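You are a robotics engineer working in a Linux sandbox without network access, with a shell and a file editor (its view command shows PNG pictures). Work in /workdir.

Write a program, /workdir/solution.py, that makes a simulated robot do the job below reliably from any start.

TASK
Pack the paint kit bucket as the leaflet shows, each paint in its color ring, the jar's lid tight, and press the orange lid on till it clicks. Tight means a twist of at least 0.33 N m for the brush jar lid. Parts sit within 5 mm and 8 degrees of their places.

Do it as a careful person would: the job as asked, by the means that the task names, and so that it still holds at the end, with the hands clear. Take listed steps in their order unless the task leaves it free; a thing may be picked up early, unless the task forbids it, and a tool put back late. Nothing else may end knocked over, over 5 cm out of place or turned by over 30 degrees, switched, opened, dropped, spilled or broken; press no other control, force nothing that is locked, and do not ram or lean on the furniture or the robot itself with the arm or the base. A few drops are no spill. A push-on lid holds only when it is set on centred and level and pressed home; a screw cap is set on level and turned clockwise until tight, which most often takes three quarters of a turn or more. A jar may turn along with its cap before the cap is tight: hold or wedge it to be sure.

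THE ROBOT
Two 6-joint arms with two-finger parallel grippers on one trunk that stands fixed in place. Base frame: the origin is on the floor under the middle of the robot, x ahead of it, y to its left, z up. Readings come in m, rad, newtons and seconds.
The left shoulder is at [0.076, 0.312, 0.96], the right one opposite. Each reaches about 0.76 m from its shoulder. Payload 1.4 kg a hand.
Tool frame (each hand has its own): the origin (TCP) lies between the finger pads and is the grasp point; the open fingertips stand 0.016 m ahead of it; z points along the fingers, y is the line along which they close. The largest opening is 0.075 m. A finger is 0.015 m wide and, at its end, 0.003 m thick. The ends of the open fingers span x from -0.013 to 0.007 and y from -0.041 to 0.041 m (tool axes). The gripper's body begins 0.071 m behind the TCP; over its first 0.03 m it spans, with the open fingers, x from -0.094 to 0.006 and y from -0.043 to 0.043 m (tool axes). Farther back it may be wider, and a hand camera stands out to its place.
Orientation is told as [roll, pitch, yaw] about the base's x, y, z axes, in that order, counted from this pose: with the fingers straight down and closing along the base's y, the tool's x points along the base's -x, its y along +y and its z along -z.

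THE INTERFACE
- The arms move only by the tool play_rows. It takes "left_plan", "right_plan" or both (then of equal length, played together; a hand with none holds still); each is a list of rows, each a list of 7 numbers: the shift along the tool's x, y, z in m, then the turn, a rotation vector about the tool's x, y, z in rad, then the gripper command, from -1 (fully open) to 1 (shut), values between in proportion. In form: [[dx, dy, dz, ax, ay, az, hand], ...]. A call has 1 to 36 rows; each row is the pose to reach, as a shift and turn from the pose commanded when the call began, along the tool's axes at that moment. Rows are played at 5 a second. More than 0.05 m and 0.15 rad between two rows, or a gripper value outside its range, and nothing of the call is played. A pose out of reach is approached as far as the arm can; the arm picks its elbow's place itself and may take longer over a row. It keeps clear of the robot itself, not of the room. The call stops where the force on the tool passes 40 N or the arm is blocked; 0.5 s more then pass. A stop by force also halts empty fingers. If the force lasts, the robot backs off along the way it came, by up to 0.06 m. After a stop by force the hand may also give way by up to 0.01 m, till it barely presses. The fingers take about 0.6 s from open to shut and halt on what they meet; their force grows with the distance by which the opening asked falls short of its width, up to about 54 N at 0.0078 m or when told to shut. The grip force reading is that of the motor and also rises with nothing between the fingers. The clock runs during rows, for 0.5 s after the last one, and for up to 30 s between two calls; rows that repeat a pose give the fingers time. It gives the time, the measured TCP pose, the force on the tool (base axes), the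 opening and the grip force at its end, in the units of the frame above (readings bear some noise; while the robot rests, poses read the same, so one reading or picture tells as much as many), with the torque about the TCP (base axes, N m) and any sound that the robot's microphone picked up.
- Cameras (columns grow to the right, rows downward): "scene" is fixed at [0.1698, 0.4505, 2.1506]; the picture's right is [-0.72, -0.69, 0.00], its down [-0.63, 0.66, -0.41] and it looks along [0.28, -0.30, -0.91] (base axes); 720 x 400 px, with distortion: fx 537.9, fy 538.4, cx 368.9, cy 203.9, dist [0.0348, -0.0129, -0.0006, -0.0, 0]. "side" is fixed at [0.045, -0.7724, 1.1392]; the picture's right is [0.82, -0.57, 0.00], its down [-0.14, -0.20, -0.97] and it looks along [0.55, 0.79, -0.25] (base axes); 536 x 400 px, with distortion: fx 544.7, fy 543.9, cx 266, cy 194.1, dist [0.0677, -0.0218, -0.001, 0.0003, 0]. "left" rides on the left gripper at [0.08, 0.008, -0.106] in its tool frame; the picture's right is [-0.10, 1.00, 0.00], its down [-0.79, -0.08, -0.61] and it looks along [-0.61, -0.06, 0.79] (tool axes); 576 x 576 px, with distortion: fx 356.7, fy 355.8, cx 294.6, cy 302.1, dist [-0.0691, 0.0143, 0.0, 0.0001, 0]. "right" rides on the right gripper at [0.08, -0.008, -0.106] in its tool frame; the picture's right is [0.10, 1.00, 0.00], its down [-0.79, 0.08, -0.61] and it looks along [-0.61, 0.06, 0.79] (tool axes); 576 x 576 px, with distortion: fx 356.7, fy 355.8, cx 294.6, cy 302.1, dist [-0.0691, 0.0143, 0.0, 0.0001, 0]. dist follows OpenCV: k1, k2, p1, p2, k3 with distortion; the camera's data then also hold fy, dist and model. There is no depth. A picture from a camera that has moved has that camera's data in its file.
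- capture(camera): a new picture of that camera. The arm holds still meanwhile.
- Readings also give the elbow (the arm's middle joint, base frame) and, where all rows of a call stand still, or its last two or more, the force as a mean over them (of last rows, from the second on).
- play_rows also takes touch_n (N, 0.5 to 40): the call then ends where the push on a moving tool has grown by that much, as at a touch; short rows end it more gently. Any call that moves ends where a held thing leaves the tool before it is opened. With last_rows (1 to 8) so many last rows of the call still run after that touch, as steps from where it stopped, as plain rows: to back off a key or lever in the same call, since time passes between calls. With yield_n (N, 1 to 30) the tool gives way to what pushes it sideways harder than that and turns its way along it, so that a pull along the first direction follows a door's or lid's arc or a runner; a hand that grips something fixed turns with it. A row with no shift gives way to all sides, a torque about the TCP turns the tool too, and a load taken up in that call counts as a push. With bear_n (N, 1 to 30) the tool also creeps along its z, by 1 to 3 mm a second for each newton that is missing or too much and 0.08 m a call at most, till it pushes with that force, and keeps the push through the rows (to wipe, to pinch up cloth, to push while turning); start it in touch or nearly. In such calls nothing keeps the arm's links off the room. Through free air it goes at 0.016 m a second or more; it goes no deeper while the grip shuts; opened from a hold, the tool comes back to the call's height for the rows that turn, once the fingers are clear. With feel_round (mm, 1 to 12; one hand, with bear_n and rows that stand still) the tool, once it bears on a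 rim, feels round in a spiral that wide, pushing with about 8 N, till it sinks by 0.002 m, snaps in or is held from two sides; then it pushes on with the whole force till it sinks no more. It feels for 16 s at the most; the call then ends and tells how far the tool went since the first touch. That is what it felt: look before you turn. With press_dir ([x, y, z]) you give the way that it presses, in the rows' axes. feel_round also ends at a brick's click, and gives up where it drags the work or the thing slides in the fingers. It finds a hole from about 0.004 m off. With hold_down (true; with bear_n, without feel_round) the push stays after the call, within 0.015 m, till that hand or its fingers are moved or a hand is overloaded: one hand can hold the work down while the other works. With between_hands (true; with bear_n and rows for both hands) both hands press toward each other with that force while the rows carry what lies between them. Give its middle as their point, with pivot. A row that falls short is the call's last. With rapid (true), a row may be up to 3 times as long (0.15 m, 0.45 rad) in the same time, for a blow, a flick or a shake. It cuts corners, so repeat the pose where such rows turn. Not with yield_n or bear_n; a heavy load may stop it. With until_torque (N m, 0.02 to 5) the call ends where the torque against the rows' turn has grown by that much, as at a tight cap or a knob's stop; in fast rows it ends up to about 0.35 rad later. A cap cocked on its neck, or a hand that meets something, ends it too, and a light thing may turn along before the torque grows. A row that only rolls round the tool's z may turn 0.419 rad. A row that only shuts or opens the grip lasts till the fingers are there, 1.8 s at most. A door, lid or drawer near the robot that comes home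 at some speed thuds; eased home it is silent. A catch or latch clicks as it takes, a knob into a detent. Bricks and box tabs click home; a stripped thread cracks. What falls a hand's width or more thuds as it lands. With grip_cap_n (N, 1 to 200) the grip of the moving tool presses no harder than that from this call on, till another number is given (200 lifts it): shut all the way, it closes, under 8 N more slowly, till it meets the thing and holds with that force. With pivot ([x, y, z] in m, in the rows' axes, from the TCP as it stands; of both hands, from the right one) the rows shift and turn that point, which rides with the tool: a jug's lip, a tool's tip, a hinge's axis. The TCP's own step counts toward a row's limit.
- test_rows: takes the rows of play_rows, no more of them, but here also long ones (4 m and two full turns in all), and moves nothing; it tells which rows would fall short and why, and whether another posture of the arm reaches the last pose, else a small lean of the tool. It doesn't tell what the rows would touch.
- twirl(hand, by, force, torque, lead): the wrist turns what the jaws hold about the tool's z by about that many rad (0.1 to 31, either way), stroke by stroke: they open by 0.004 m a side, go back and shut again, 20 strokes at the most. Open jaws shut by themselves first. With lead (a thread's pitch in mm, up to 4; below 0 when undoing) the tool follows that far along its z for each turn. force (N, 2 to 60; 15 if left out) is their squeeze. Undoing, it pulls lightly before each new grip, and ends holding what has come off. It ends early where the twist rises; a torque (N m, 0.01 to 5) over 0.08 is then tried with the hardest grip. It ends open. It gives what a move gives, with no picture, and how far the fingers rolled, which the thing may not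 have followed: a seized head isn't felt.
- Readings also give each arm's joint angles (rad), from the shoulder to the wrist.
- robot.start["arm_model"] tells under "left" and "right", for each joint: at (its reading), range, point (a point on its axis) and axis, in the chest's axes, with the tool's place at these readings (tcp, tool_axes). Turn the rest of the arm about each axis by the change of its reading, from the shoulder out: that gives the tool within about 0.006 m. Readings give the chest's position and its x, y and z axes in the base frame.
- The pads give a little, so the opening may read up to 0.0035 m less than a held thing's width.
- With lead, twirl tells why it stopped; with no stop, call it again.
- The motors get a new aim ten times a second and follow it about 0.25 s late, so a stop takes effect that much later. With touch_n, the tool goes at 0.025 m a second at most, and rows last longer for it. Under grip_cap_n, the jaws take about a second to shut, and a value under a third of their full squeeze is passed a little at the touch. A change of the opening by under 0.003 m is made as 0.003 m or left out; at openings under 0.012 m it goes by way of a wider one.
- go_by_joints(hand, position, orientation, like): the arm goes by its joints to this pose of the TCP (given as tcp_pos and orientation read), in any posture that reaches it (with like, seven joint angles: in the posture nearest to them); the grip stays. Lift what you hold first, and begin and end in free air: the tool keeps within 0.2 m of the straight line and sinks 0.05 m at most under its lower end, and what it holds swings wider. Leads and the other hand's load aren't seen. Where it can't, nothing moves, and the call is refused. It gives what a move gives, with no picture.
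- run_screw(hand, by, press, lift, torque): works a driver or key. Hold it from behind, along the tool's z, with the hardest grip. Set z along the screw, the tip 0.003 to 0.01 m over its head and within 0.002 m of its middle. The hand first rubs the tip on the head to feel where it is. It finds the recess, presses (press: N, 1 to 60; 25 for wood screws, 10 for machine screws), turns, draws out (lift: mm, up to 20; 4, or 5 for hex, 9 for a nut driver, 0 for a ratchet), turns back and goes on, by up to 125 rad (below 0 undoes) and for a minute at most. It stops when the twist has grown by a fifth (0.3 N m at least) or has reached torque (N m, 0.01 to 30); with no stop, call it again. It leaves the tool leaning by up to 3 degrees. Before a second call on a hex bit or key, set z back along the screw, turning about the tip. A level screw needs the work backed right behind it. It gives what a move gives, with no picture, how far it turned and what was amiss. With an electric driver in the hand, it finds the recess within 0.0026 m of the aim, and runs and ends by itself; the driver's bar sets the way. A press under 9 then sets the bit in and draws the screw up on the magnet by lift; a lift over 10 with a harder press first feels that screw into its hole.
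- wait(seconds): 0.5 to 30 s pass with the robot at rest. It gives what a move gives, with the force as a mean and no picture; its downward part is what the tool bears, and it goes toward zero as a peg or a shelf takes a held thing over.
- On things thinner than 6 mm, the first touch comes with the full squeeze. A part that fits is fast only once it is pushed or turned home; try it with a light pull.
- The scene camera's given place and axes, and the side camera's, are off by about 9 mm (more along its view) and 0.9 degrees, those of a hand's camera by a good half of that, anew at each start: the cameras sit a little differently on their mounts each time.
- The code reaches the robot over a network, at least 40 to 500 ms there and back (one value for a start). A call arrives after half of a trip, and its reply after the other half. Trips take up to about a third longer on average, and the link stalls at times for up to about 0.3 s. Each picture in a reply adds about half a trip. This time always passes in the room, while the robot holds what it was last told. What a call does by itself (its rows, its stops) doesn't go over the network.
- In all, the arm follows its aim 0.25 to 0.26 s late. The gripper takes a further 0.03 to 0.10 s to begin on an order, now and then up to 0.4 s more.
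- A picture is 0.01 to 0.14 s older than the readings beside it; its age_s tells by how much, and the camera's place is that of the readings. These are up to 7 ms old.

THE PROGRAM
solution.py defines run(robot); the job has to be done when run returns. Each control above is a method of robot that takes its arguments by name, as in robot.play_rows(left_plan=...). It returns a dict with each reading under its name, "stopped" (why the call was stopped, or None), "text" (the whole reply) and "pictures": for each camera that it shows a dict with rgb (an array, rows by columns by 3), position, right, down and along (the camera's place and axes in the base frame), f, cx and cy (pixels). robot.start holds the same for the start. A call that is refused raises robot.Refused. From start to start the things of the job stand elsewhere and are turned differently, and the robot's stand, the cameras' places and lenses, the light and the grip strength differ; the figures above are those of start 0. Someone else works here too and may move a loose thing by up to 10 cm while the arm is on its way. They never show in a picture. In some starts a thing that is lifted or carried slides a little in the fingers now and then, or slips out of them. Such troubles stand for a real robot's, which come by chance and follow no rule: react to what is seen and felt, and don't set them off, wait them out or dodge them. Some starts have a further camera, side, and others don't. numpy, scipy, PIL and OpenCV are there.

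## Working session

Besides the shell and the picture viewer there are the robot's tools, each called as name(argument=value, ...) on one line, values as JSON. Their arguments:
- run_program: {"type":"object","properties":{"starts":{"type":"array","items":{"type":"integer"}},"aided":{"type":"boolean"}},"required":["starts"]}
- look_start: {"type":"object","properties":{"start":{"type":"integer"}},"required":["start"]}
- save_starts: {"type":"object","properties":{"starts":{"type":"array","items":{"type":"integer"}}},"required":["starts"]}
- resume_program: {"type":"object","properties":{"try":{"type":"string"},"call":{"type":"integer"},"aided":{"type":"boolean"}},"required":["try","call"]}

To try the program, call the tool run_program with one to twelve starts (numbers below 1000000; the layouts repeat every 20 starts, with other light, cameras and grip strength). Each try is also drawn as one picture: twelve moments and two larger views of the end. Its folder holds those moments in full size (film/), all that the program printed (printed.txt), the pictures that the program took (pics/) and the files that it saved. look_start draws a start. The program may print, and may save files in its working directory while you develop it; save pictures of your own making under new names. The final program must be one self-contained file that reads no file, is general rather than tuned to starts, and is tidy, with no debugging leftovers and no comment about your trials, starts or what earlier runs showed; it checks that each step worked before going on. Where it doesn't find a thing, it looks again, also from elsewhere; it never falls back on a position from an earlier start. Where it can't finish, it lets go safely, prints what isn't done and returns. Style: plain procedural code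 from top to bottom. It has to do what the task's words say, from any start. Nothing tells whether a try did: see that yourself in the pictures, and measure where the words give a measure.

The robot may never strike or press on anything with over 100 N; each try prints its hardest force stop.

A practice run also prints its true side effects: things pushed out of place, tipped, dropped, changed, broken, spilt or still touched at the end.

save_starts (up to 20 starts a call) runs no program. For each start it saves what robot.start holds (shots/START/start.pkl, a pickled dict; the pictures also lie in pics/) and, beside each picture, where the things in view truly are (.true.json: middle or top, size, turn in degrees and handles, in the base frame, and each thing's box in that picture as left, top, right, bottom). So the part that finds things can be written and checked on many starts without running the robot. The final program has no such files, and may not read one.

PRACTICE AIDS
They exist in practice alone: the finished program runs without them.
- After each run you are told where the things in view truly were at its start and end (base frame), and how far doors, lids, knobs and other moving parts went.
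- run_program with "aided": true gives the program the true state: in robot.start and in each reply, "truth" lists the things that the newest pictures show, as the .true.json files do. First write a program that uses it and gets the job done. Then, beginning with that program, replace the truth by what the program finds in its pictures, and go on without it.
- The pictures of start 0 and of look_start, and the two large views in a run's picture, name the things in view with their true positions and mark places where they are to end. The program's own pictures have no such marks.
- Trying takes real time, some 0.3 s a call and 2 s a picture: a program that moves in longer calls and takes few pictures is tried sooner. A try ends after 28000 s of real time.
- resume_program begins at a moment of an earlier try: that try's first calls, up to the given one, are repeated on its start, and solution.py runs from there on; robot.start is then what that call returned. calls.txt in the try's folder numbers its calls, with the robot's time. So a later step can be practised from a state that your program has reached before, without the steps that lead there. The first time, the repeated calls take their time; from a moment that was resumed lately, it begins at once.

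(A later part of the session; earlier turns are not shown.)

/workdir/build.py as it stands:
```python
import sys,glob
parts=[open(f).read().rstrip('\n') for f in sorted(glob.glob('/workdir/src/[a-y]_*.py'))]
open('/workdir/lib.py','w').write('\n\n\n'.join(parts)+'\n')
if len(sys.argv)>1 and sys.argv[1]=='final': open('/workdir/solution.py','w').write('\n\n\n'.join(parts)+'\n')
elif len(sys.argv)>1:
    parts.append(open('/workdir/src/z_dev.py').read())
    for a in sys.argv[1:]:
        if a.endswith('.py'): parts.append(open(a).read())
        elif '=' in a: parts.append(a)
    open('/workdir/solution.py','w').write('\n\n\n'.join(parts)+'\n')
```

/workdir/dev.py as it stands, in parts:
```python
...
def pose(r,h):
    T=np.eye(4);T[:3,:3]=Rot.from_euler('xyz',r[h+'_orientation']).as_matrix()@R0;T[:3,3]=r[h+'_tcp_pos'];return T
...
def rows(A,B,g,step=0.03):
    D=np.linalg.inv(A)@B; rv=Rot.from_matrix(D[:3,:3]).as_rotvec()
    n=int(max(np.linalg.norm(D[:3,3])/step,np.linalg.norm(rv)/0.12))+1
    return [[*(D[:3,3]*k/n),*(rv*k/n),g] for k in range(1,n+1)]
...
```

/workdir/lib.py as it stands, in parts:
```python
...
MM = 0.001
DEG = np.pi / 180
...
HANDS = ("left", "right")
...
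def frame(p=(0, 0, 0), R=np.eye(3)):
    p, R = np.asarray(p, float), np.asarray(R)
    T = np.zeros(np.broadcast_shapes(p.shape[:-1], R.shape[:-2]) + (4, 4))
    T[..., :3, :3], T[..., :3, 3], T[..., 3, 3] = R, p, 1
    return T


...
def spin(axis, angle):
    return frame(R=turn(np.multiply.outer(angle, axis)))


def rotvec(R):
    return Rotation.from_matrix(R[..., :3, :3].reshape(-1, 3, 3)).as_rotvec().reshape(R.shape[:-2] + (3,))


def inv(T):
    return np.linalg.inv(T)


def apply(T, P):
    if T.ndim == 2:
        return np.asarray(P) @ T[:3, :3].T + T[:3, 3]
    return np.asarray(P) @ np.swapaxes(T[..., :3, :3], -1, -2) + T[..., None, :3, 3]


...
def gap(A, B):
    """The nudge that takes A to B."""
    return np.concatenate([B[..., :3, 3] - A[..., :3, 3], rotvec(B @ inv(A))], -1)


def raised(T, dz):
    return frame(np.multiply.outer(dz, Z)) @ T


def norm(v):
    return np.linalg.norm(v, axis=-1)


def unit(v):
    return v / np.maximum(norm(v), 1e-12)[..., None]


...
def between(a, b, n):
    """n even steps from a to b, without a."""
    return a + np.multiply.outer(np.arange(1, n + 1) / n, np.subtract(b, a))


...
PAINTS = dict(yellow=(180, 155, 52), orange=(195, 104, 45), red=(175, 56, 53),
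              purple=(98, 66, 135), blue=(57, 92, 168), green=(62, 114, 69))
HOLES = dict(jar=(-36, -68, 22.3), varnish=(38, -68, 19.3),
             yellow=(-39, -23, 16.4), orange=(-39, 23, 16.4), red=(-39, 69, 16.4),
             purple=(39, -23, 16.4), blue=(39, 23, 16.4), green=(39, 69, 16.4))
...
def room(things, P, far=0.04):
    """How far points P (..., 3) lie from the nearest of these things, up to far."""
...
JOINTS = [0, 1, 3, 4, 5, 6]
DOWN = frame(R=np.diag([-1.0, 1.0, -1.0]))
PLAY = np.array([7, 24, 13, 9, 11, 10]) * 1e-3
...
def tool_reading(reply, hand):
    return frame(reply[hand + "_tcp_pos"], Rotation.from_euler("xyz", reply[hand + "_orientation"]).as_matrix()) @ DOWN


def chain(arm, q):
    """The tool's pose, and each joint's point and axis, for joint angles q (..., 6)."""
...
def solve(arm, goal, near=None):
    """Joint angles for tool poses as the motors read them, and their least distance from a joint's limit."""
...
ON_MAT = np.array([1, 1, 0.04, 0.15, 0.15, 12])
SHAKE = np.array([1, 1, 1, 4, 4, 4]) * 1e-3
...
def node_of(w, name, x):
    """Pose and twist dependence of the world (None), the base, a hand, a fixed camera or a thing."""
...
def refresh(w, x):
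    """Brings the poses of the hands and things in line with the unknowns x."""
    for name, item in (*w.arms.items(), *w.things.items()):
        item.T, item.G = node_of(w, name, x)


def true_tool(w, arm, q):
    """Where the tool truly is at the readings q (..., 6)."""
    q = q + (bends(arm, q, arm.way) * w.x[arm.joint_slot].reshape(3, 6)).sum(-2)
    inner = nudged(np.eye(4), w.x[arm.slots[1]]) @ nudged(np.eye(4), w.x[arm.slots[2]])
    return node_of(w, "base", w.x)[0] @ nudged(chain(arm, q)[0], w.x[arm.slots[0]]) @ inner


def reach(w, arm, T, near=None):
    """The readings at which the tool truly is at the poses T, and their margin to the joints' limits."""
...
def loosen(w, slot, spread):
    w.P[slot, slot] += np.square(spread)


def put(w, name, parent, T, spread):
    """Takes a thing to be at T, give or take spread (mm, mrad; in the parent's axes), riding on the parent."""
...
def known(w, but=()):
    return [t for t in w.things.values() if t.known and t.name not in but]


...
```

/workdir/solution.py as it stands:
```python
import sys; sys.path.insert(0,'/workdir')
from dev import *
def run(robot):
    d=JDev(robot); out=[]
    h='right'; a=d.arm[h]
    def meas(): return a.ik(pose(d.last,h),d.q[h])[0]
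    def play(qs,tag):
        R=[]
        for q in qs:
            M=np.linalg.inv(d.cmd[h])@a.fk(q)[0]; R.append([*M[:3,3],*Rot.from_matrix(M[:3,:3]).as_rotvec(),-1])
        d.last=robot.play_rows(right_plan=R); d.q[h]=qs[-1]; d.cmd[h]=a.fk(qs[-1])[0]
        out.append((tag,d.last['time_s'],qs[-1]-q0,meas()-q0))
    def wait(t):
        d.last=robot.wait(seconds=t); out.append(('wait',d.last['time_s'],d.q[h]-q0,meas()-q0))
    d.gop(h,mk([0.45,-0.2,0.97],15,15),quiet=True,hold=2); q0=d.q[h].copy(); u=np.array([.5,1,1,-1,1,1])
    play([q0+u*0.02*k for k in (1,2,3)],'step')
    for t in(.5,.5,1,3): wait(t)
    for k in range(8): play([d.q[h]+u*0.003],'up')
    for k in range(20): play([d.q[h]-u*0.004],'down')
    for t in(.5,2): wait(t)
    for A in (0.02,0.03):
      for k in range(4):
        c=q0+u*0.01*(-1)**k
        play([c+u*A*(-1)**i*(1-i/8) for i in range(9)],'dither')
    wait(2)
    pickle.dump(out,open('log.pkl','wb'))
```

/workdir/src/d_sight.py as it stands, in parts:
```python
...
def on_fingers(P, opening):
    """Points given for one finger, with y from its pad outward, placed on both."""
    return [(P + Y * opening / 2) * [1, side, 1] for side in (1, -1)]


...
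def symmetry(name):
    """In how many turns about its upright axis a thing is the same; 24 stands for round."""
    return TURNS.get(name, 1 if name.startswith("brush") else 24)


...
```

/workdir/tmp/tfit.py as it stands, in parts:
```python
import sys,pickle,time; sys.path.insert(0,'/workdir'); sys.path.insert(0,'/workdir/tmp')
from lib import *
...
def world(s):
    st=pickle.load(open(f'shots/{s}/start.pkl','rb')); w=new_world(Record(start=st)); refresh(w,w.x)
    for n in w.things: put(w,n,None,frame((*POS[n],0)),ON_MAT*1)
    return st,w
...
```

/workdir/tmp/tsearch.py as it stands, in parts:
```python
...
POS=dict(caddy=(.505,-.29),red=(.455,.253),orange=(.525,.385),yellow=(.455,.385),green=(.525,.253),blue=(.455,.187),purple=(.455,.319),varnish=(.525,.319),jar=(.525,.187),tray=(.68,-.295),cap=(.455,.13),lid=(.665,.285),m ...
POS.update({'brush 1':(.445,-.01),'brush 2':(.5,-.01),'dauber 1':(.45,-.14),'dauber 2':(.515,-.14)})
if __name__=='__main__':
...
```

```bash
cd /workdir; cat > src/e_move.py <<'E'
# ---------------------------------------------------------------- moving the arms

def heed(w, reply):
    """Takes in the readings of a reply."""
    w.reply = reply
    for hand, arm in w.arms.items():
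        q = solve(arm, tool_reading(reply, hand), np.array(reply[hand + "_joint angles"])[JOINTS])[0][0]
        keep, shake = np.exp(-norm(q - arm.q) / 0.6), arm.slots[2]
        w.x[shake] *= keep
        w.P[shake, :] *= keep
        w.P[:, shake] *= keep
        loosen(w, shake, SHAKE * np.sqrt(1 - keep ** 2))
        arm.way = np.clip(arm.way + (q - arm.q) / 0.003, -1, 1)
        arm.q, arm.opening = q, reply[hand + "_opening"]
    refresh(w, w.x)


def rows_for(arm, aims):
    steps = inv(chain(arm, arm.aim)[0]) @ chain(arm, np.array(aims))[0]
    return np.c_[steps[:, :3, 3], rotvec(steps), np.full(len(steps), arm.grip)].tolist()


def play(w, arm, aims, **options):
    """Plays joint aims as rows. Returns whether all of them were played."""
    reply = w.robot.play_rows(**{arm.name + "_plan": rows_for(arm, aims)}, **options)
    heed(w, reply)
    whole = not reply["stopped"] and "out of reach" not in reply["text"]
    arm.aim = aims[-1] if whole and not options else arm.q + arm.side * PLAY
    return whole


def travel(w, arm, path, pace=1.0, rest=2):
    """Goes through a list of joint readings. The aim runs ahead of each joint by the play that friction gives it."""
    corners, q, moved = [arm.aim], arm.q, 0
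    for target in path:
        step = np.where(np.abs(target - q) > 7e-4, target - q, 0)
        side = np.where(step != 0, np.sign(step), arm.side)
        corners += [corners[-1] + (side - arm.side) * PLAY, corners[-1] + (side - arm.side) * PLAY + step]
        q, arm.side, moved = q + step, side, moved + np.abs(step)
    line = np.concatenate([[corners[0]], *[between(a, b, 8) for a, b in zip(corners, corners[1:])]])
    T = chain(arm, line)[0]
    strides = gap(T[:-1], T[1:])
    effort = np.maximum(norm(strides[:, :3]) / 0.04, norm(strides[:, 3:]) / 0.12)
    slack = np.arange(len(effort)) // 8 % 2 == 0
    clock = np.r_[0, np.cumsum(effort / np.where(slack, 1, pace) + 1e-9)]
    ticks = np.r_[between(0, clock[-1] - min(0.35, 0.3 * clock[-1]), int(np.ceil(clock[-1]))), [clock[-1]] * rest, clock[-1]]
    aims = np.stack([np.interp(ticks, clock, column) for column in line.T], 1)
    whole = all(play(w, arm, aims[k:k + 36]) for k in range(0, len(aims), 36))
    if whole:
        arm.way = np.where(moved > 0.03, arm.side, arm.way)
        refresh(w, w.x)
    return whole


def ease(w, arm):
    """Lets the aim sink back to where the arm is, so that it neither bears nor presses."""
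    arm.side = np.zeros(6)
    play(w, arm, between(arm.aim, arm.q, 1 + int(np.abs(arm.aim - arm.q).sum() / 0.06)))


def set_fingers(w, arm, opening):
    arm.grip = float(np.clip(1 - opening / 0.0375, -1, 1))
    play(w, arm, [arm.aim] * 3)


def miss_of(arm, T, point):
    """The shift of a point of the tool, and the turn, that are missing to the pose T."""
    return np.r_[apply(T, point) - apply(arm.T, point), rotvec(T @ inv(arm.T))]


def home_in(w, arm, T, point=np.zeros(3), within=MM, tries=4, pace=0.4):
    """Brings the tool to a nearby pose by the readings, caring most for one of its points. Returns the miss there."""
    for _ in range(tries):
        miss = miss_of(arm, T, point)
        if norm(miss * [1, 1, 0.5, 0.05, 0.05, 0.05]) < within:
            break
        if norm(miss * [1, 1, 1, 0.2, 0.2, 0.2]) > 0.01:
            target, margin = (a[0] for a in reach(w, arm, T, arm.q))
            if margin < 0:
                break
        else:
            _, points, axes = chain(arm, arm.q)
            lever = apply(chain(arm, arm.q)[0], point) - points
            J = np.c_[np.cross(axes, lever), 0.08 * axes]
            target = arm.q + np.linalg.solve(J @ J.T + 0.02 ** 2 * np.eye(6), J @ (miss * [1, 1, 1, 0.08, 0.08, 0.08]))
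        turning = np.where(np.abs(target - arm.q) > 7e-4, np.sign(target - arm.q) - arm.way, 0)
        travel(w, arm, [target - turning * w.x[arm.joint_slot[12:]]], pace)
    return miss_of(arm, T, point)


# ---------------------------------------------------------------- keeping clear

def gripper(arm, opening):
    """Points on the hand in its tool frame, each with the room that it needs."""
    ribs = np.array([[(6.5, 0, 15), (7.5, 0, -15), (8, 2, -50), (8, 3, -70)],
                     [(6.5, 2.5, 15), (8, 7, -15), (8.5, 21, -50), (8.5, 24, -70)],
                     [(-6, 0, 15), (-29, 0, -15), (-59, 2, -50), (-66, 3, -70)],
                     [(-6, 2.5, 15), (-29, 4, -15), (-59, 10, -50), (-66, 20, -70)]]) * MM
    finger = np.concatenate([between(a, b, 6) for rib in ribs for a, b in zip(rib, rib[1:])] + [ribs[:, 0]])
    corners = np.array([(6, 45, -71), (-94, 45, -71), (-94, -45, -71), (6, -45, -71), (6, 45, -71)]) * MM
    body = np.concatenate([between(a, b, 14) for a, b in zip(corners, corners[1:])] + [between(corners[0], corners[2], 6)])
    balls = np.r_[between((-44 * MM, 0, -0.08), (-44 * MM, 0, -0.26), 6), between((0, 0, -0.14), arm.given_mount[:3, 3], 5)]
    P = np.concatenate([*on_fingers(finger, opening), body, balls])
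    needs = np.r_[np.where(P[:-11, 2] > 8 * MM, -4, 0), [38] * 6, [8] * 4, 18] * MM
    return P, needs


def clearance(arm, T, opening, things, load=None):
    """The least room that the hand, with the points of a load, has at each of the poses T."""
    P, needs = gripper(arm, opening)
    if load is not None:
        P, needs = np.r_[P, load], np.r_[needs, np.zeros(len(load))]
    P = apply(T, P)
    return (np.minimum(room([t for t in things if t.name != "mat"], P, 0.07), P[..., 2]) - needs).min(-1)


def tip_point(w, arm):
    """The point of the tool that matters most: the foot of what it holds, else the grasp point."""
    return apply(inv(arm.T), w.things[arm.holds].T[:3, 3]) if arm.holds else np.zeros(3)


def column(w, arm, T, lifts, near):
    """Joint readings for the pose T raised by each lift, leaning forward no more than the arm needs; None where it can't."""
    pivot = apply(T, tip_point(w, arm))
    across = np.cross(unit(np.r_[pivot[:2] - arm.points[0, :2], 0]), Z)
    leans = frame(pivot) @ spin(across, np.arange(0, 42, 3) * DEG) @ frame(-pivot) @ T
    q, margin = reach(w, arm, np.stack([raised(leans, dz) for dz in lifts]), near)
    good = margin.reshape(len(lifts), -1) > 0.05
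    return [row[fine.argmax()] if fine.any() else None for row, fine in zip(q.reshape(len(lifts), -1, 6), good)]


def go_over(w, arm, T):
    """Takes the tool up, across and down to the pose T, as low as is safe. Returns whether it got there."""
    goal = column(w, arm, T, [0], None)[0]
    if goal is None:
        return False
    things = known(w, [arm.holds])
    load = apply(inv(arm.T) @ w.things[arm.holds].T, w.things[arm.holds].skin[::3]) if arm.holds else None
    heights = np.arange(min(arm.T[2, 3], T[2, 3]), 0.34, 0.02)
    up = column(w, arm, arm.T, np.maximum(heights - arm.T[2, 3], 0), arm.q)
    down = column(w, arm, T, np.maximum(heights - T[2, 3], 0), goal)
    ways = [k for k in range(len(heights)) if up[k] is not None and down[k] is not None]
    if not ways:
        return False
    opening = arm.opening if arm.holds else max(arm.opening, 0.0375 * (1 - arm.grip))
    rooms = [clearance(arm, true_tool(w, arm, between(up[k], down[k], 24)), opening, things, load).min() for k in ways]
    top = ways[np.argmax(np.minimum(rooms, 0.025) - 1e-5 * np.arange(len(ways)))]
    pace = 0.7 if arm.holds else 1.0
    rising = [up[k] for k in ways if k <= top and heights[k] > arm.T[2, 3] + 5 * MM]
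    sinking = [down[k] for k in ways[::-1] if k < top and heights[k] > T[2, 3] + 5 * MM] + [goal]
    if rising and not travel(w, arm, rising, pace, rest=0):
        return False
    if heights[top] < T[2, 3] + 5 * MM:
        return travel(w, arm, [goal], pace)
    return travel(w, arm, [down[top]], pace, rest=0) and travel(w, arm, sinking, 0.6 * pace)


def pointing(position, bearing, lean):
    """The tool's pose at a position, its fingers leaning from straight down toward a bearing."""
    return frame(position) @ spin(Z, bearing) @ spin(-Y, lean) @ DOWN


def park(w, arm):
    """Takes an arm out of the way, to its own side."""
    side = np.sign(arm.points[0, 1])
    T = pointing(np.r_[arm.points[0, :2] + [0.21, 0.19 * side], 0.25], 0.5 * side, 0)
    if norm(arm.T[:3, 3] - T[:3, 3]) > 0.07:
        go_over(w, arm, T)
E
cat > src/f_plan.py <<'E'
# ---------------------------------------------------------------- choosing grasps and spots

PAD = np.array([-2, 0, 5]) * MM
LEANS = np.array([-45, -30, -20, -10, 0, 8, 15, 22, 30, 37, 45, 52, 60]) * DEG
GRIPS = dict(
    paint=[((0, 0, 74), 0, 25.6)], varnish=[((0, 0, 74), 0, 31)], jar=[((0, 0, 70), 0, 38.2)],
    cap=[((0, 0, 13), 0, 45)], dauber=[((0, 0, 24.5), 0, 13.8)],
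    brush=[((0, -8, 12), yaw, 15) for yaw in (90, -90)],
    caddy=[((0, y, 74), yaw, 11.6) for y in (0, -15, 15) for yaw in (90, -90)],
    tray=[((0, 0, 24), 90, 9.2), ((0, 0, 24), 0, 56)],
    lid=[((0, y, 28), 90, 12) for y in (0, -15, 15)],
    bucket=[((x, -108, 120), yaw, 2.8) for x in (0, -20, 20) for yaw in (0, 180)] + [((-78, 0, 120), yaw, 2.8) for yaw in (90, -90)])


def grasps_of(name):
    """Each way to hold a thing: the tool's pose in the thing's frame, the width there, and what speaks against it."""
    table = GRIPS["paint" if name in PAINTS else name.split()[0]]
    T = np.concatenate([pointing(np.array(p) * MM, yaw * DEG, LEANS) @ frame(-PAD) for p, yaw, _ in table])
    off_centre = np.repeat([(name != "bucket") * abs(p[1]) / 100 for p, _, _ in table], len(LEANS))
    return T, np.repeat([width * MM for _, _, width in table], len(LEANS)), off_centre + 0.5 * np.abs(np.tile(LEANS, len(table)) - 5 * DEG)


def alike(name, T):
    """The poses that come to the same as T for a thing."""
    return T @ spin(Z, np.arange(symmetry(name)) * 2 * np.pi / symmetry(name))


def posed(w, name, T):
    """A copy of a thing at another pose."""
    return Record(**{**vars(w.things[name]), "T": T})


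def merits(w, arm, T, opening, things, lift):
    """How good tool poses T are, for reach and room, there and on the way up by lift: under 0 if they won't do."""
    shape, T = T.shape[:-2], T.reshape(-1, 4, 4)
    opening, merit = np.broadcast_to(opening, shape).ravel(), np.full(len(T), -1.0)
    k = np.flatnonzero((T[:, 2, 2] < -0.3) & (norm(apply(T, [(-0.044, 0, -0.24)])[:, 0, :2] - arm.points[0, :2]) < 0.56))
    margin = np.zeros(len(T))
    for dz in (0, lift):
        if len(k):
            found = reach(w, arm, raised(T[k], dz))[1]
            margin[k] = np.minimum(margin[k], found) if dz else found
            k = k[margin[k] > 0.07]
    for width in np.unique(opening[k]):
        m = k[opening[k] == width]
        space = np.min([clearance(arm, raised(T[m], dz), width, things) for dz in (0, 0.015, 0.04)], 0)
        merit[m] = np.where(space > 0, np.minimum(space / 0.006, 1) + np.minimum(margin[m] / 0.2, 1), -1)
    return merit.reshape(shape)


def wide(width):
    return np.minimum(width + 0.018, 0.075)


def taking(w, arm, name, T, things):
    """For each grasp its best merit on the thing at T, and the tool's pose for that."""
    grasps, widths, _ = grasps_of(name)
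    tools = alike(name, T)[None] @ grasps[:, None]
    merit = merits(w, arm, tools, wide(widths)[:, None], [*things, posed(w, name, T)], 0.03)
    best = (merit - 1e-3 * norm(rotvec(tools @ DOWN))).argmax(1)
    return merit.max(1), tools[np.arange(len(best)), best]


def leaving(w, arm, name, seat, things, grasps, widths):
    """For each grasp its best merit at a seat, and the thing's pose, turn and drop for that."""
    turns, drops = alike(name, np.eye(4)), np.linspace(0, seat.drop, 3 if seat.drop else 1)
    poses = np.concatenate([raised(seat_pose(w, seat) @ turns, dz) for dz in drops])
    merit = np.concatenate([merits(w, arm, part[None] @ grasps[:, None], widths[:, None] + 0.007, things, seat.entry - dz + 0.008)
                            for part, dz in zip(np.split(poses, len(drops)), drops)], 1)
    merit = np.where(merit > 0, merit - np.repeat(drops, len(turns)) * 10, merit)
    best = (merit - 1e-3 * norm(rotvec(poses[None] @ grasps[:, None] @ DOWN))).argmax(1)
    return merit.max(1), turns[best % len(turns)], drops[best // len(turns)]


def seat_on(parent, local, entry=0.0, drop=0.0):
    """A place for a thing: entry is how far above it the thing begins to go in, drop how far it may be let fall."""
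    return Record(parent=parent, local=local, entry=entry, drop=drop)


def seat_pose(w, seat):
    return node_of(w, seat.parent, w.x)[0] @ seat.local


def plan_carry(w, name, T, seat, things, takes=None):
    """The best hand and grasp to take a thing from T to a seat, or None."""
    grasps, widths, against = grasps_of(name)
    best = None
    for hand, arm in w.arms.items():
        merit, tools = takes[hand] if takes else taking(w, arm, name, T, things)
        k = np.flatnonzero(merit > 0)
        if len(k):
            there = leaving(w, arm, name, seat, things, grasps[k], widths[k])[0]
            total = np.where(there > 0, 3 + np.minimum(there, merit[k]) + 0.3 * (there + merit[k]) - against[k], 0)
            i = k[total.argmax()]
            if total.max() > (best.merit if best else 0):
                best = Record(arm=arm, tool=tools[i], grasp=grasps[i], width=widths[i], merit=total.max() - 3)
    return best
E
python3 build.py
cat > tmp/tplan.py <<'E'
import sys; sys.path.insert(0,'/workdir/tmp')
from tfit import *
st,w=world(0)
def desc(p):
    if p is None: return 'None'
    g=p.grasp; lean=np.degrees(np.arctan2(g[2,0],-g[2,2]))
    return '%s %.1f l%.0f'%(p.arm.name[0],p.merit,lean)
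for bx,by in [(0.46,0.0),(0.46,-0.03),(0.46,-0.06),(0.46,-0.09),(0.46,-0.12),(0.44,-0.03),(0.44,-0.06)]:
    st,w=world(0); t0=time.time(); out=[]
    for n in('brush 1','brush 2','dauber 1','dauber 2'): w.things[n].known=False
    B=frame((bx,by,0))
    out.append('bucket '+desc(plan_carry(w,'bucket',w.things['bucket'].T,seat_on(None,B),known(w,['bucket']))))
    put(w,'bucket',None,B,ON_MAT)
    seats=[('caddy',seat_on('bucket',frame((0,0,.0025)),0.094,0.008))]+[(n,seat_on('caddy',frame((HOLES[n][0]*MM,HOLES[n][1]*MM,.004)),0.024,0.012)) for n in HOLES]
    seats.insert(2,('cap',seat_on('jar',frame((0,0,.064)),0.012)))
    seats+=[('tray',seat_on('bucket',frame((0,0,.096)),0.038)),('brush 1',seat_on('tray',frame((-.046,0,.003)),.009)),('brush 2',seat_on('tray',frame((.046,0,.003)),.009)),('dauber 1',seat_on('tray',frame((0,.066,.003)),.009)),('dauber 2',seat_on('tray',frame((0,-.066,.003)),.009)),('lid',seat_on('bucket',frame((0,0,.126)),.009))]
    for n,s in seats:
        T=w.things[n].T
        if n.split()[0] in('brush','dauber','cap'): T=frame((.44,-.3,0))
        if n=='lid': T=frame((.48,.28,0))
        p=plan_carry(w,n,T,s,known(w,[n])); o=n+' '+desc(p)
        if p is None or p.merit<1.5:
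            g,wd,_=grasps_of(n); o+=' ['+' '.join('%s%.1f'%(h[0],leaving(w,w.arms[h],n,s,known(w,[n]),g,wd)[0].max()) for h in HANDS)+']'
        out.append(o)
        put(w,n,s.parent,seat_pose(w,s),ON_MAT)
    print((bx,by),'; '.join(out),round(time.time()-t0,1))
E
python3 tmp/tplan.py
```

```text
(0.46, 0.0) bucket r 2.9 l-37; caddy r 2.9 l-22; jar l 2.8 l20; cap r 1.8 l-15; varnish l 3.0 l-30; yellow l 3.0 l-8; orange l 3.2 l-8; red r 1.6 l-52; purple l 3.0 l-30; blue r 1.8 l-52; green l 3.0 l-22; tray r 2.4 l-37; brush 1 r 2.3 l0; brush 2 r 1.5 l-30; dauber 1 r 2.7 l-22; dauber 2 r 3.2 l-8; lid l 3.1 l-22 5.8
(0.46, -0.03) bucket r 2.9 l-37; caddy r 3.0 l-15; jar l 2.5 l20; cap r 1.8 l-15; varnish l 3.0 l-30; yellow l 3.0 l10; orange l 3.2 l-8; red r 1.6 l-52; purple l 3.0 l-30; blue r 2.8 l-37; green l 3.0 l-22; tray r 2.4 l-37; brush 1 r 2.5 l0; brush 2 r 1.6 l-22; dauber 1 r 2.9 l20; dauber 2 r 3.2 l-8; lid l 3.0 l-30 5.3
(0.46, -0.06) bucket r 2.9 l-37; caddy r 3.1 l-15; jar l 0.9 l-22 [l0.3 r1.6]; cap r 2.2 l10; varnish l 2.9 l-37; yellow l 2.9 l20; orange l 3.2 l-8; red r 1.6 l-52; purple l 3.0 l-30; blue r 2.8 l-37; green l 3.0 l-22; tray r 2.4 l-37; brush 1 r 2.5 l0; brush 2 r 1.9 l-15; dauber 1 r 3.1 l10; dauber 2 r 3.2 l-8; lid l 3.0 l-30 5.8
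(0.46, -0.09) bucket r 2.9 l-37; caddy r 3.1 l-15; jar None [l-1.0 r1.9]; cap r 2.5 l10; varnish l 2.9 l-45; yellow l 1.9 l-22; orange l 3.1 l-15; red r 1.6 l-52; purple l 2.8 l-37; blue r 2.8 l-37; green l 2.2 l-22; tray r 2.4 l-37; brush 1 r 2.5 l0; brush 2 r 2.2 l0; dauber 1 r 3.1 l-8; dauber 2 r 3.2 l-8; lid l 2.9 l-37 5.5
(0.46, -0.12) bucket r 2.9 l-37; caddy r 3.2 l-8; jar None [l-1.0 r1.9]; cap r 2.5 l10; varnish l 2.9 l-45; yellow l 1.6 l-30; orange l 2.9 l-22; red r 1.6 l-52; purple l 2.8 l-37; blue r 2.8 l-37; green l 1.6 l-30; tray r 2.4 l-37; brush 1 r 1.9 l-15; brush 2 r 1.9 l-15; dauber 1 r 3.2 l-8; dauber 2 r 3.2 l-8; lid l 2.9 l-45 5.5
(0.44, -0.03) bucket r 2.9 l-37; caddy r 3.1 l-15; jar l 2.8 l20; cap r 2.2 l10; varnish l 3.0 l-30; yellow l 3.0 l-8; orange l 3.2 l-8; red r 1.6 l-52; purple l 3.0 l-30; blue r 1.8 l-52; green l 3.0 l-22; tray r 2.4 l-37; brush 1 r 2.5 l0; brush 2 r 1.9 l-15; dauber 1 r 3.0 l10; dauber 2 r 3.2 l-8; lid l 3.1 l-22 5.8
(0.44, -0.06) bucket r 2.9 l-37; caddy r 3.1 l-15; jar l 2.2 l20; cap r 2.5 l10; varnish l 2.9 l-37; yellow l 3.0 l10; orange l 3.2 l-8; red r 1.6 l-52; purple l 3.0 l-30; blue r 2.8 l-37; green l 3.0 l-22; tray r 2.4 l-37; brush 1 r 2.5 l0; brush 2 r 2.2 l-8; dauber 1 r 3.1 l10; dauber 2 r 3.2 l-8; lid l 3.0 l-30 5.5
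```

```bash
cd /workdir; ls; ls src; wc -l src/*.py; cat build.py
```

```text
__pycache__
build.py
dev.py
lib.py
pics
runs
shots
solution.py
src
start0
tmp
a_geom.py
b_shapes.py
c_state.py
d_sight.py
e_move.py
f_plan.py
old
   88 src/a_geom.py
  174 src/b_shapes.py
  176 src/c_state.py
  315 src/d_sight.py
  168 src/e_move.py
   97 src/f_plan.py
 1018 total
import sys,glob
parts=[open(f).read().rstrip('\n') for f in sorted(glob.glob('/workdir/src/[a-y]_*.py'))]
open('/workdir/lib.py','w').write('\n\n\n'.join(parts)+'\n')
if len(sys.argv)>1 and sys.argv[1]=='final': open('/workdir/solution.py','w').write('\n\n\n'.join(parts)+'\n')
elif len(sys.argv)>1:
    parts.append(open('/workdir/src/z_dev.py').read())
    for a in sys.argv[1:]:
        if a.endswith('.py'): parts.append(open(a).read())
        elif '=' in a: parts.append(a)
    open('/workdir/solution.py','w').write('\n\n\n'.join(parts)+'\n')
```

```bash
cd /workdir; cat src/a_geom.py src/b_shapes.py
```

```text
"""Packs the paint kit bucket in the order of its leaflet.

Every thing is a small model of prisms. Each picture is matched to the models' edges, and one Kalman filter
keeps the poses of the things together with the errors of the arms and cameras. The world frame is the base
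frame lowered or raised so that the mat lies at z = 0.
"""
from types import SimpleNamespace as Record

import cv2
import numpy as np
from scipy.spatial.transform import Rotation

MM = 0.001
DEG = np.pi / 180
X, Y, Z = np.eye(3)
HANDS = ("left", "right")


# ---------------------------------------------------------------- frames

def frame(p=(0, 0, 0), R=np.eye(3)):
    p, R = np.asarray(p, float), np.asarray(R)
    T = np.zeros(np.broadcast_shapes(p.shape[:-1], R.shape[:-2]) + (4, 4))
    T[..., :3, :3], T[..., :3, 3], T[..., 3, 3] = R, p, 1
    return T


def turn(v):
    """Rotation matrices of rotation vectors."""
    v = np.array(v, float)
    return Rotation.from_rotvec(v.reshape(-1, 3)).as_matrix().reshape(v.shape + (3,))


def spin(axis, angle):
    return frame(R=turn(np.multiply.outer(angle, axis)))


def rotvec(R):
    return Rotation.from_matrix(R[..., :3, :3].reshape(-1, 3, 3)).as_rotvec().reshape(R.shape[:-2] + (3,))


def inv(T):
    return np.linalg.inv(T)


def apply(T, P):
    if T.ndim == 2:
        return np.asarray(P) @ T[:3, :3].T + T[:3, 3]
    return np.asarray(P) @ np.swapaxes(T[..., :3, :3], -1, -2) + T[..., None, :3, 3]


def nudged(T, d):
    """T shifted by d[:3] and turned about its own origin by d[3:], both in the outer axes."""
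    return frame(T[..., :3, 3] + d[..., :3], turn(d[..., 3:]) @ T[..., :3, :3])


def gap(A, B):
    """The nudge that takes A to B."""
    return np.concatenate([B[..., :3, 3] - A[..., :3, 3], rotvec(B @ inv(A))], -1)


def raised(T, dz):
    return frame(np.multiply.outer(dz, Z)) @ T


def norm(v):
    return np.linalg.norm(v, axis=-1)


def unit(v):
    return v / np.maximum(norm(v), 1e-12)[..., None]


def wrap(a, period=2 * np.pi):
    return (a + period / 2) % period - period / 2


def yaw_of(T):
    return np.arctan2(T[1, 0] - T[0, 1], T[0, 0] + T[1, 1])


def tilt_of(T):
    return np.arccos(np.clip(T[2, 2], -1, 1))


def between(a, b, n):
    """n even steps from a to b, without a."""
    return a + np.multiply.outer(np.arange(1, n + 1) / n, np.subtract(b, a))
# ---------------------------------------------------------------- the parts of the kit (sizes in mm)

GREY, WHITE, BLACK = (125, 125, 125), (190, 189, 187), (45, 45, 48)
WOOD, SLATE, ORANGE, TEAL = (175, 145, 105), (80, 88, 97), (200, 100, 52), (62, 139, 149)
PAINTS = dict(yellow=(180, 155, 52), orange=(195, 104, 45), red=(175, 56, 53),
              purple=(98, 66, 135), blue=(57, 92, 168), green=(62, 114, 69))
HOLES = dict(jar=(-36, -68, 22.3), varnish=(38, -68, 19.3),
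             yellow=(-39, -23, 16.4), orange=(-39, 23, 16.4), red=(-39, 69, 16.4),
             purple=(39, -23, 16.4), blue=(39, 23, 16.4), green=(39, 69, 16.4))
LYING = frame((0, 0, 8 * MM), turn(-X * np.pi / 2))


def solid(colour, hx, hy, r, z0, z1, x=0, y=0, holes=(), T=np.eye(4), edges="tbs"):
    """An upright prism over a rounded rectangle. edges names its visible outlines: top, bottom, sides."""
    hx, hy, r, z0, z1, x, y = np.array([hx, hy, r, z0, z1, x, y]) * MM
    a = np.linspace(0, 2 * np.pi, 24, endpoint=False)
    n = np.c_[np.cos(a), np.sin(a), 0 * a]
    d = np.abs(n[:, 0]) * (hx - r) + np.abs(n[:, 1]) * (hy - r) + r + n[:, 0] * x + n[:, 1] * y
    return Record(colour=np.array(colour, float), half=np.array([hx, hy]), r=r, z0=z0, z1=z1, mid=np.array([x, y]),
                  holes=holes, edges=edges, T=T, normals=np.r_[n, [Z, -Z]], offsets=np.r_[d, z1, -z0])


def disc(colour, r, z0, z1, x=0, y=0, **more):
    return solid(colour, r, r, r, z0, z1, x, y, **more)


def kit_shapes():
    """The solids of each thing, about the middle of its foot, with y along its length."""
    def bore(name, edges):
        x, y, r = HOLES[name]
        return disc((95, 75, 55), r, 4, 200, x, y, edges=edges)

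    def well(edges):
        return solid(WHITE, 69, 99, 21, 2.5, 200, edges=edges)

    def mouth(edges):
        return disc((52, 64, 72), 17, 3, 200, edges=edges)

    shade = np.multiply(SLATE, 0.7)
    shapes = dict(
        mat=[solid(GREY, 188.6, 439.3, 0, -3, 0, edges="t")],
        lid=[solid(ORANGE, 84, 114, 36, 0, 11), solid(ORANGE, 6, 47, 3, 11, 39)],
        caddy=[solid(WOOD, 66, 96, 21, 0, 28, holes=[bore(n, "" if n in PAINTS else "t") for n in HOLES]),
               solid(WOOD, 5.8, 40.5, 5.7, 28, 84),
               *[disc(c, 21.5, 28, 28.3, *HOLES[n][:2], holes=[bore(n, "t")], edges="t") for n, c in PAINTS.items()]],
        tray=[solid(SLATE, 74.5, 104.5, 27, 0, 11.5,
                    holes=[*[solid(shade, 15.4, 77.6, 0, 3, 200, x, edges="t") for x in (-46, 46)],
                           *[disc(shade, 17.7, 3, 200, 0, y, edges="t") for y in (-66, 66)]]),
              solid(SLATE, 4.6, 28, 1, 11.5, 34)],
        bucket=[solid(WHITE, 79.5, 109.5, 31, 90, 134, edges="ts",
                      holes=[solid(WHITE, 76.7, 106.7, 28, 96, 200, edges="t"), well("")]),
                solid(WHITE, 71.5, 101.5, 23, 0, 96, holes=[well("tb")], edges="bs")],
        cap=[disc(TEAL, 22.5, 0, 16)])
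    for k in "12":
        shapes["brush " + k] = [disc(WOOD, 7.5, -75, 25.3, T=LYING), solid(BLACK, 13, 8, 1, 25.3, 63, T=LYING, edges="bs"),
                                solid(BLACK, 13, 3, 1, 63, 75, T=LYING, edges="t")]
    for k in "12":
        shapes["dauber " + k] = [disc((180, 164, 85), 16, 0, 12), disc(WOOD, 6.9, 12, 30)]
    for name, c in reversed(PAINTS.items()):
        shapes[name] = [disc(np.multiply(c, 0.7), 15, 0, 14.7, edges="bs"), disc(WHITE, 15, 14.7, 40.4),
                        disc(c, 15, 40.4, 56, edges="s"), disc(c, 12.8, 56, 82, edges="ts")]
    shapes["varnish"] = [disc(WHITE, 18, 0, 56, edges="bs"), disc(WHITE, 15.5, 56, 61.5, edges=""), disc(BLACK, 15.5, 61.5, 82)]
    shapes["jar"] = [disc((88, 106, 116), 21, 0, 62, holes=[mouth("")], edges="bs"),
                     disc((135, 165, 190), 19.1, 62, 76, holes=[mouth("t")], edges="ts")]
    return shapes


def outline(s, step):
    """Points round a solid's cross-section, with their outward normals."""
    core = s.half - s.r
    P, N = [], []
    for k, corner in enumerate([(1, 1), (-1, 1), (-1, -1), (1, -1)]):
        if s.r > 2 * MM:
            m = max(1, round(s.r * np.pi / 2 / step))
            a = (k + (np.arange(m) + 0.5) / m) * np.pi / 2
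            N.append(np.c_[np.cos(a), np.sin(a)])
            P.append(corner * core + s.r * N[-1])
        m = int(2 * core[k % 2] / step)
        n = np.array([np.cos((k + 1) * np.pi / 2), np.sin((k + 1) * np.pi / 2)])
        t = ((np.arange(m) + 0.5) / max(m, 1) * 2 - 1) * core[k % 2]
        N.append(np.tile(n, (m, 1)))
        P.append(n * s.half + t[:, None] * [-n[1], n[0]])
    return np.concatenate(P) + s.mid, np.concatenate(N)


def skin_of(shape):
    """Points spread over a thing's sides."""
    P = []
    for s in shape:
        ring = outline(s, min(12 * MM, s.half.min()))[0] if s.z1 - s.z0 > MM else np.zeros((0, 2))
        for z in np.linspace(s.z0, s.z1, 2 + int((s.z1 - s.z0) / 0.03)):
            P.append(apply(s.T, np.c_[ring, np.full(len(ring), z)]))
    return np.concatenate(P)


def outside(s, P):
    """How far points lie outside a solid; negative inside."""
    q = np.abs(P[:, :2] - s.mid) - (s.half - s.r)
    side = norm(np.maximum(q, 0)) + np.minimum(q.max(1), 0) - s.r
    ends = np.maximum(s.z0 - P[:, 2], P[:, 2] - s.z1)
    d = np.hypot(np.maximum(side, 0), np.maximum(ends, 0)) + np.minimum(np.maximum(side, ends), 0)
    for hole in s.holes:
        d = np.maximum(d, -outside(hole, P))
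    return d


def room(things, P, far=0.04):
    """How far points P (..., 3) lie from the nearest of these things, up to far."""
    flat = P.reshape(-1, 3)
    d = np.full(len(flat), far)
    for t in things:
        local = apply(inv(t.T), flat)
        k = np.flatnonzero(((local > t.low - far) & (local < t.high + far)).all(1))
        for s in t.shape if len(k) else ():
            d[k] = np.minimum(d[k], outside(s, apply(inv(s.T), local[k])))
    return d.reshape(P.shape[:-1])


def span(s, eye, D):
    """Where rays enter and leave a solid, and the normals that face them there."""
    slope = D @ s.normals.T
    t = (s.offsets - s.normals @ eye) / np.where(np.abs(slope) < 1e-9, 1e-9, slope)
    near, far = np.where(slope < 0, t, -9.0), np.where(slope < 0, 9.0, t)
    return near.max(1), far.min(1), s.normals[near.argmax(1)], -s.normals[far.argmin(1)]


def cast(things, eye, D):
    """Distance, expected colour and owner of what unit rays D from the eye meet first."""
    depth, owner = np.full(len(D), 9.0), np.full(len(D), -1)
    colour = np.tile([110.0, 135.0, 118.0] if any(t.name == "mat" for t in things) else np.array(GREY, float), (len(D), 1))
    for index, thing in enumerate(things):
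        for s in thing.shape:
            T = thing.T @ s.T
            origin, along = apply(inv(T), eye), D @ T[:3, :3]
            mid, size = np.r_[s.mid, (s.z0 + s.z1) / 2] - origin, norm(np.r_[s.half, (s.z1 - s.z0) / 2])
            k = np.flatnonzero((mid @ mid - (along @ mid) ** 2 < size ** 2) & (along @ mid > -size))
            if not len(k):
                continue
            t0, t1, n, _ = span(s, origin, along[k])
            c = np.tile(s.colour, (len(k), 1))
            for hole in s.holes:
                h0, h1, _, wall = span(hole, origin, along[k])
                m = (h0 <= t0 + 1e-6) & (h1 > t0)
                t0[m], n[m], c[m] = h1[m], wall[m], hole.colour
            m = (t0 < t1) & (t0 > 0) & (t0 < depth[k])
            light = 0.72 + 0.28 * (n[m] @ T[2, :3])
            depth[k[m]], colour[k[m]], owner[k[m]] = t0[m], c[m] * light[:, None], index
    return depth, colour, owner


def edges_of(thing, eye, step):
    """Points and tangents, in the thing's own frame, of the edges that may show from the eye."""
    P, D = [], []
    for s in thing.shape:
        e = apply(inv(thing.T @ s.T), eye)[:2]
        points, tangents = [np.zeros((0, 3))], [np.zeros((0, 3))]
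        for part in (s, *s.holes):
            p, n = outline(part, step)
            for letter, z in (("t", min(part.z1, s.z1)), ("b", part.z0)):
                if letter in part.edges:
                    points.append(np.c_[p, np.full(len(p), z)])
                    tangents.append(np.c_[-n[:, 1], n[:, 0], np.zeros(len(p))])
            corners = np.array([(1, 1), (-1, 1), (-1, -1), (1, -1)]) * (part.half - part.r) + part.mid
            v, ahead = corners - e, np.arctan2(*(part.mid - e)[::-1])
            for side in (1, -1) if "s" in part.edges and norm(v).min() > part.r * 1.05 else ():
                a = wrap(np.arctan2(v[:, 1], v[:, 0]) - ahead) + side * np.arcsin(part.r / norm(v))
                i = np.argmax(side * a)
                q = corners[i] + side * part.r * np.array([-np.sin(a[i] + ahead), np.cos(a[i] + ahead)])
                m = max(1, int((part.z1 - part.z0) / step))
                points.append(np.c_[np.tile(q, (m, 1)), part.z0 + (np.arange(m) + 0.5) / m * (part.z1 - part.z0)])
                tangents.append(np.tile(Z, (m, 1)))
        P.append(apply(s.T, np.concatenate(points)))
        D.append(np.concatenate(tangents) @ s.T[:3, :3].T)
    return np.concatenate(P), np.concatenate(D)
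```

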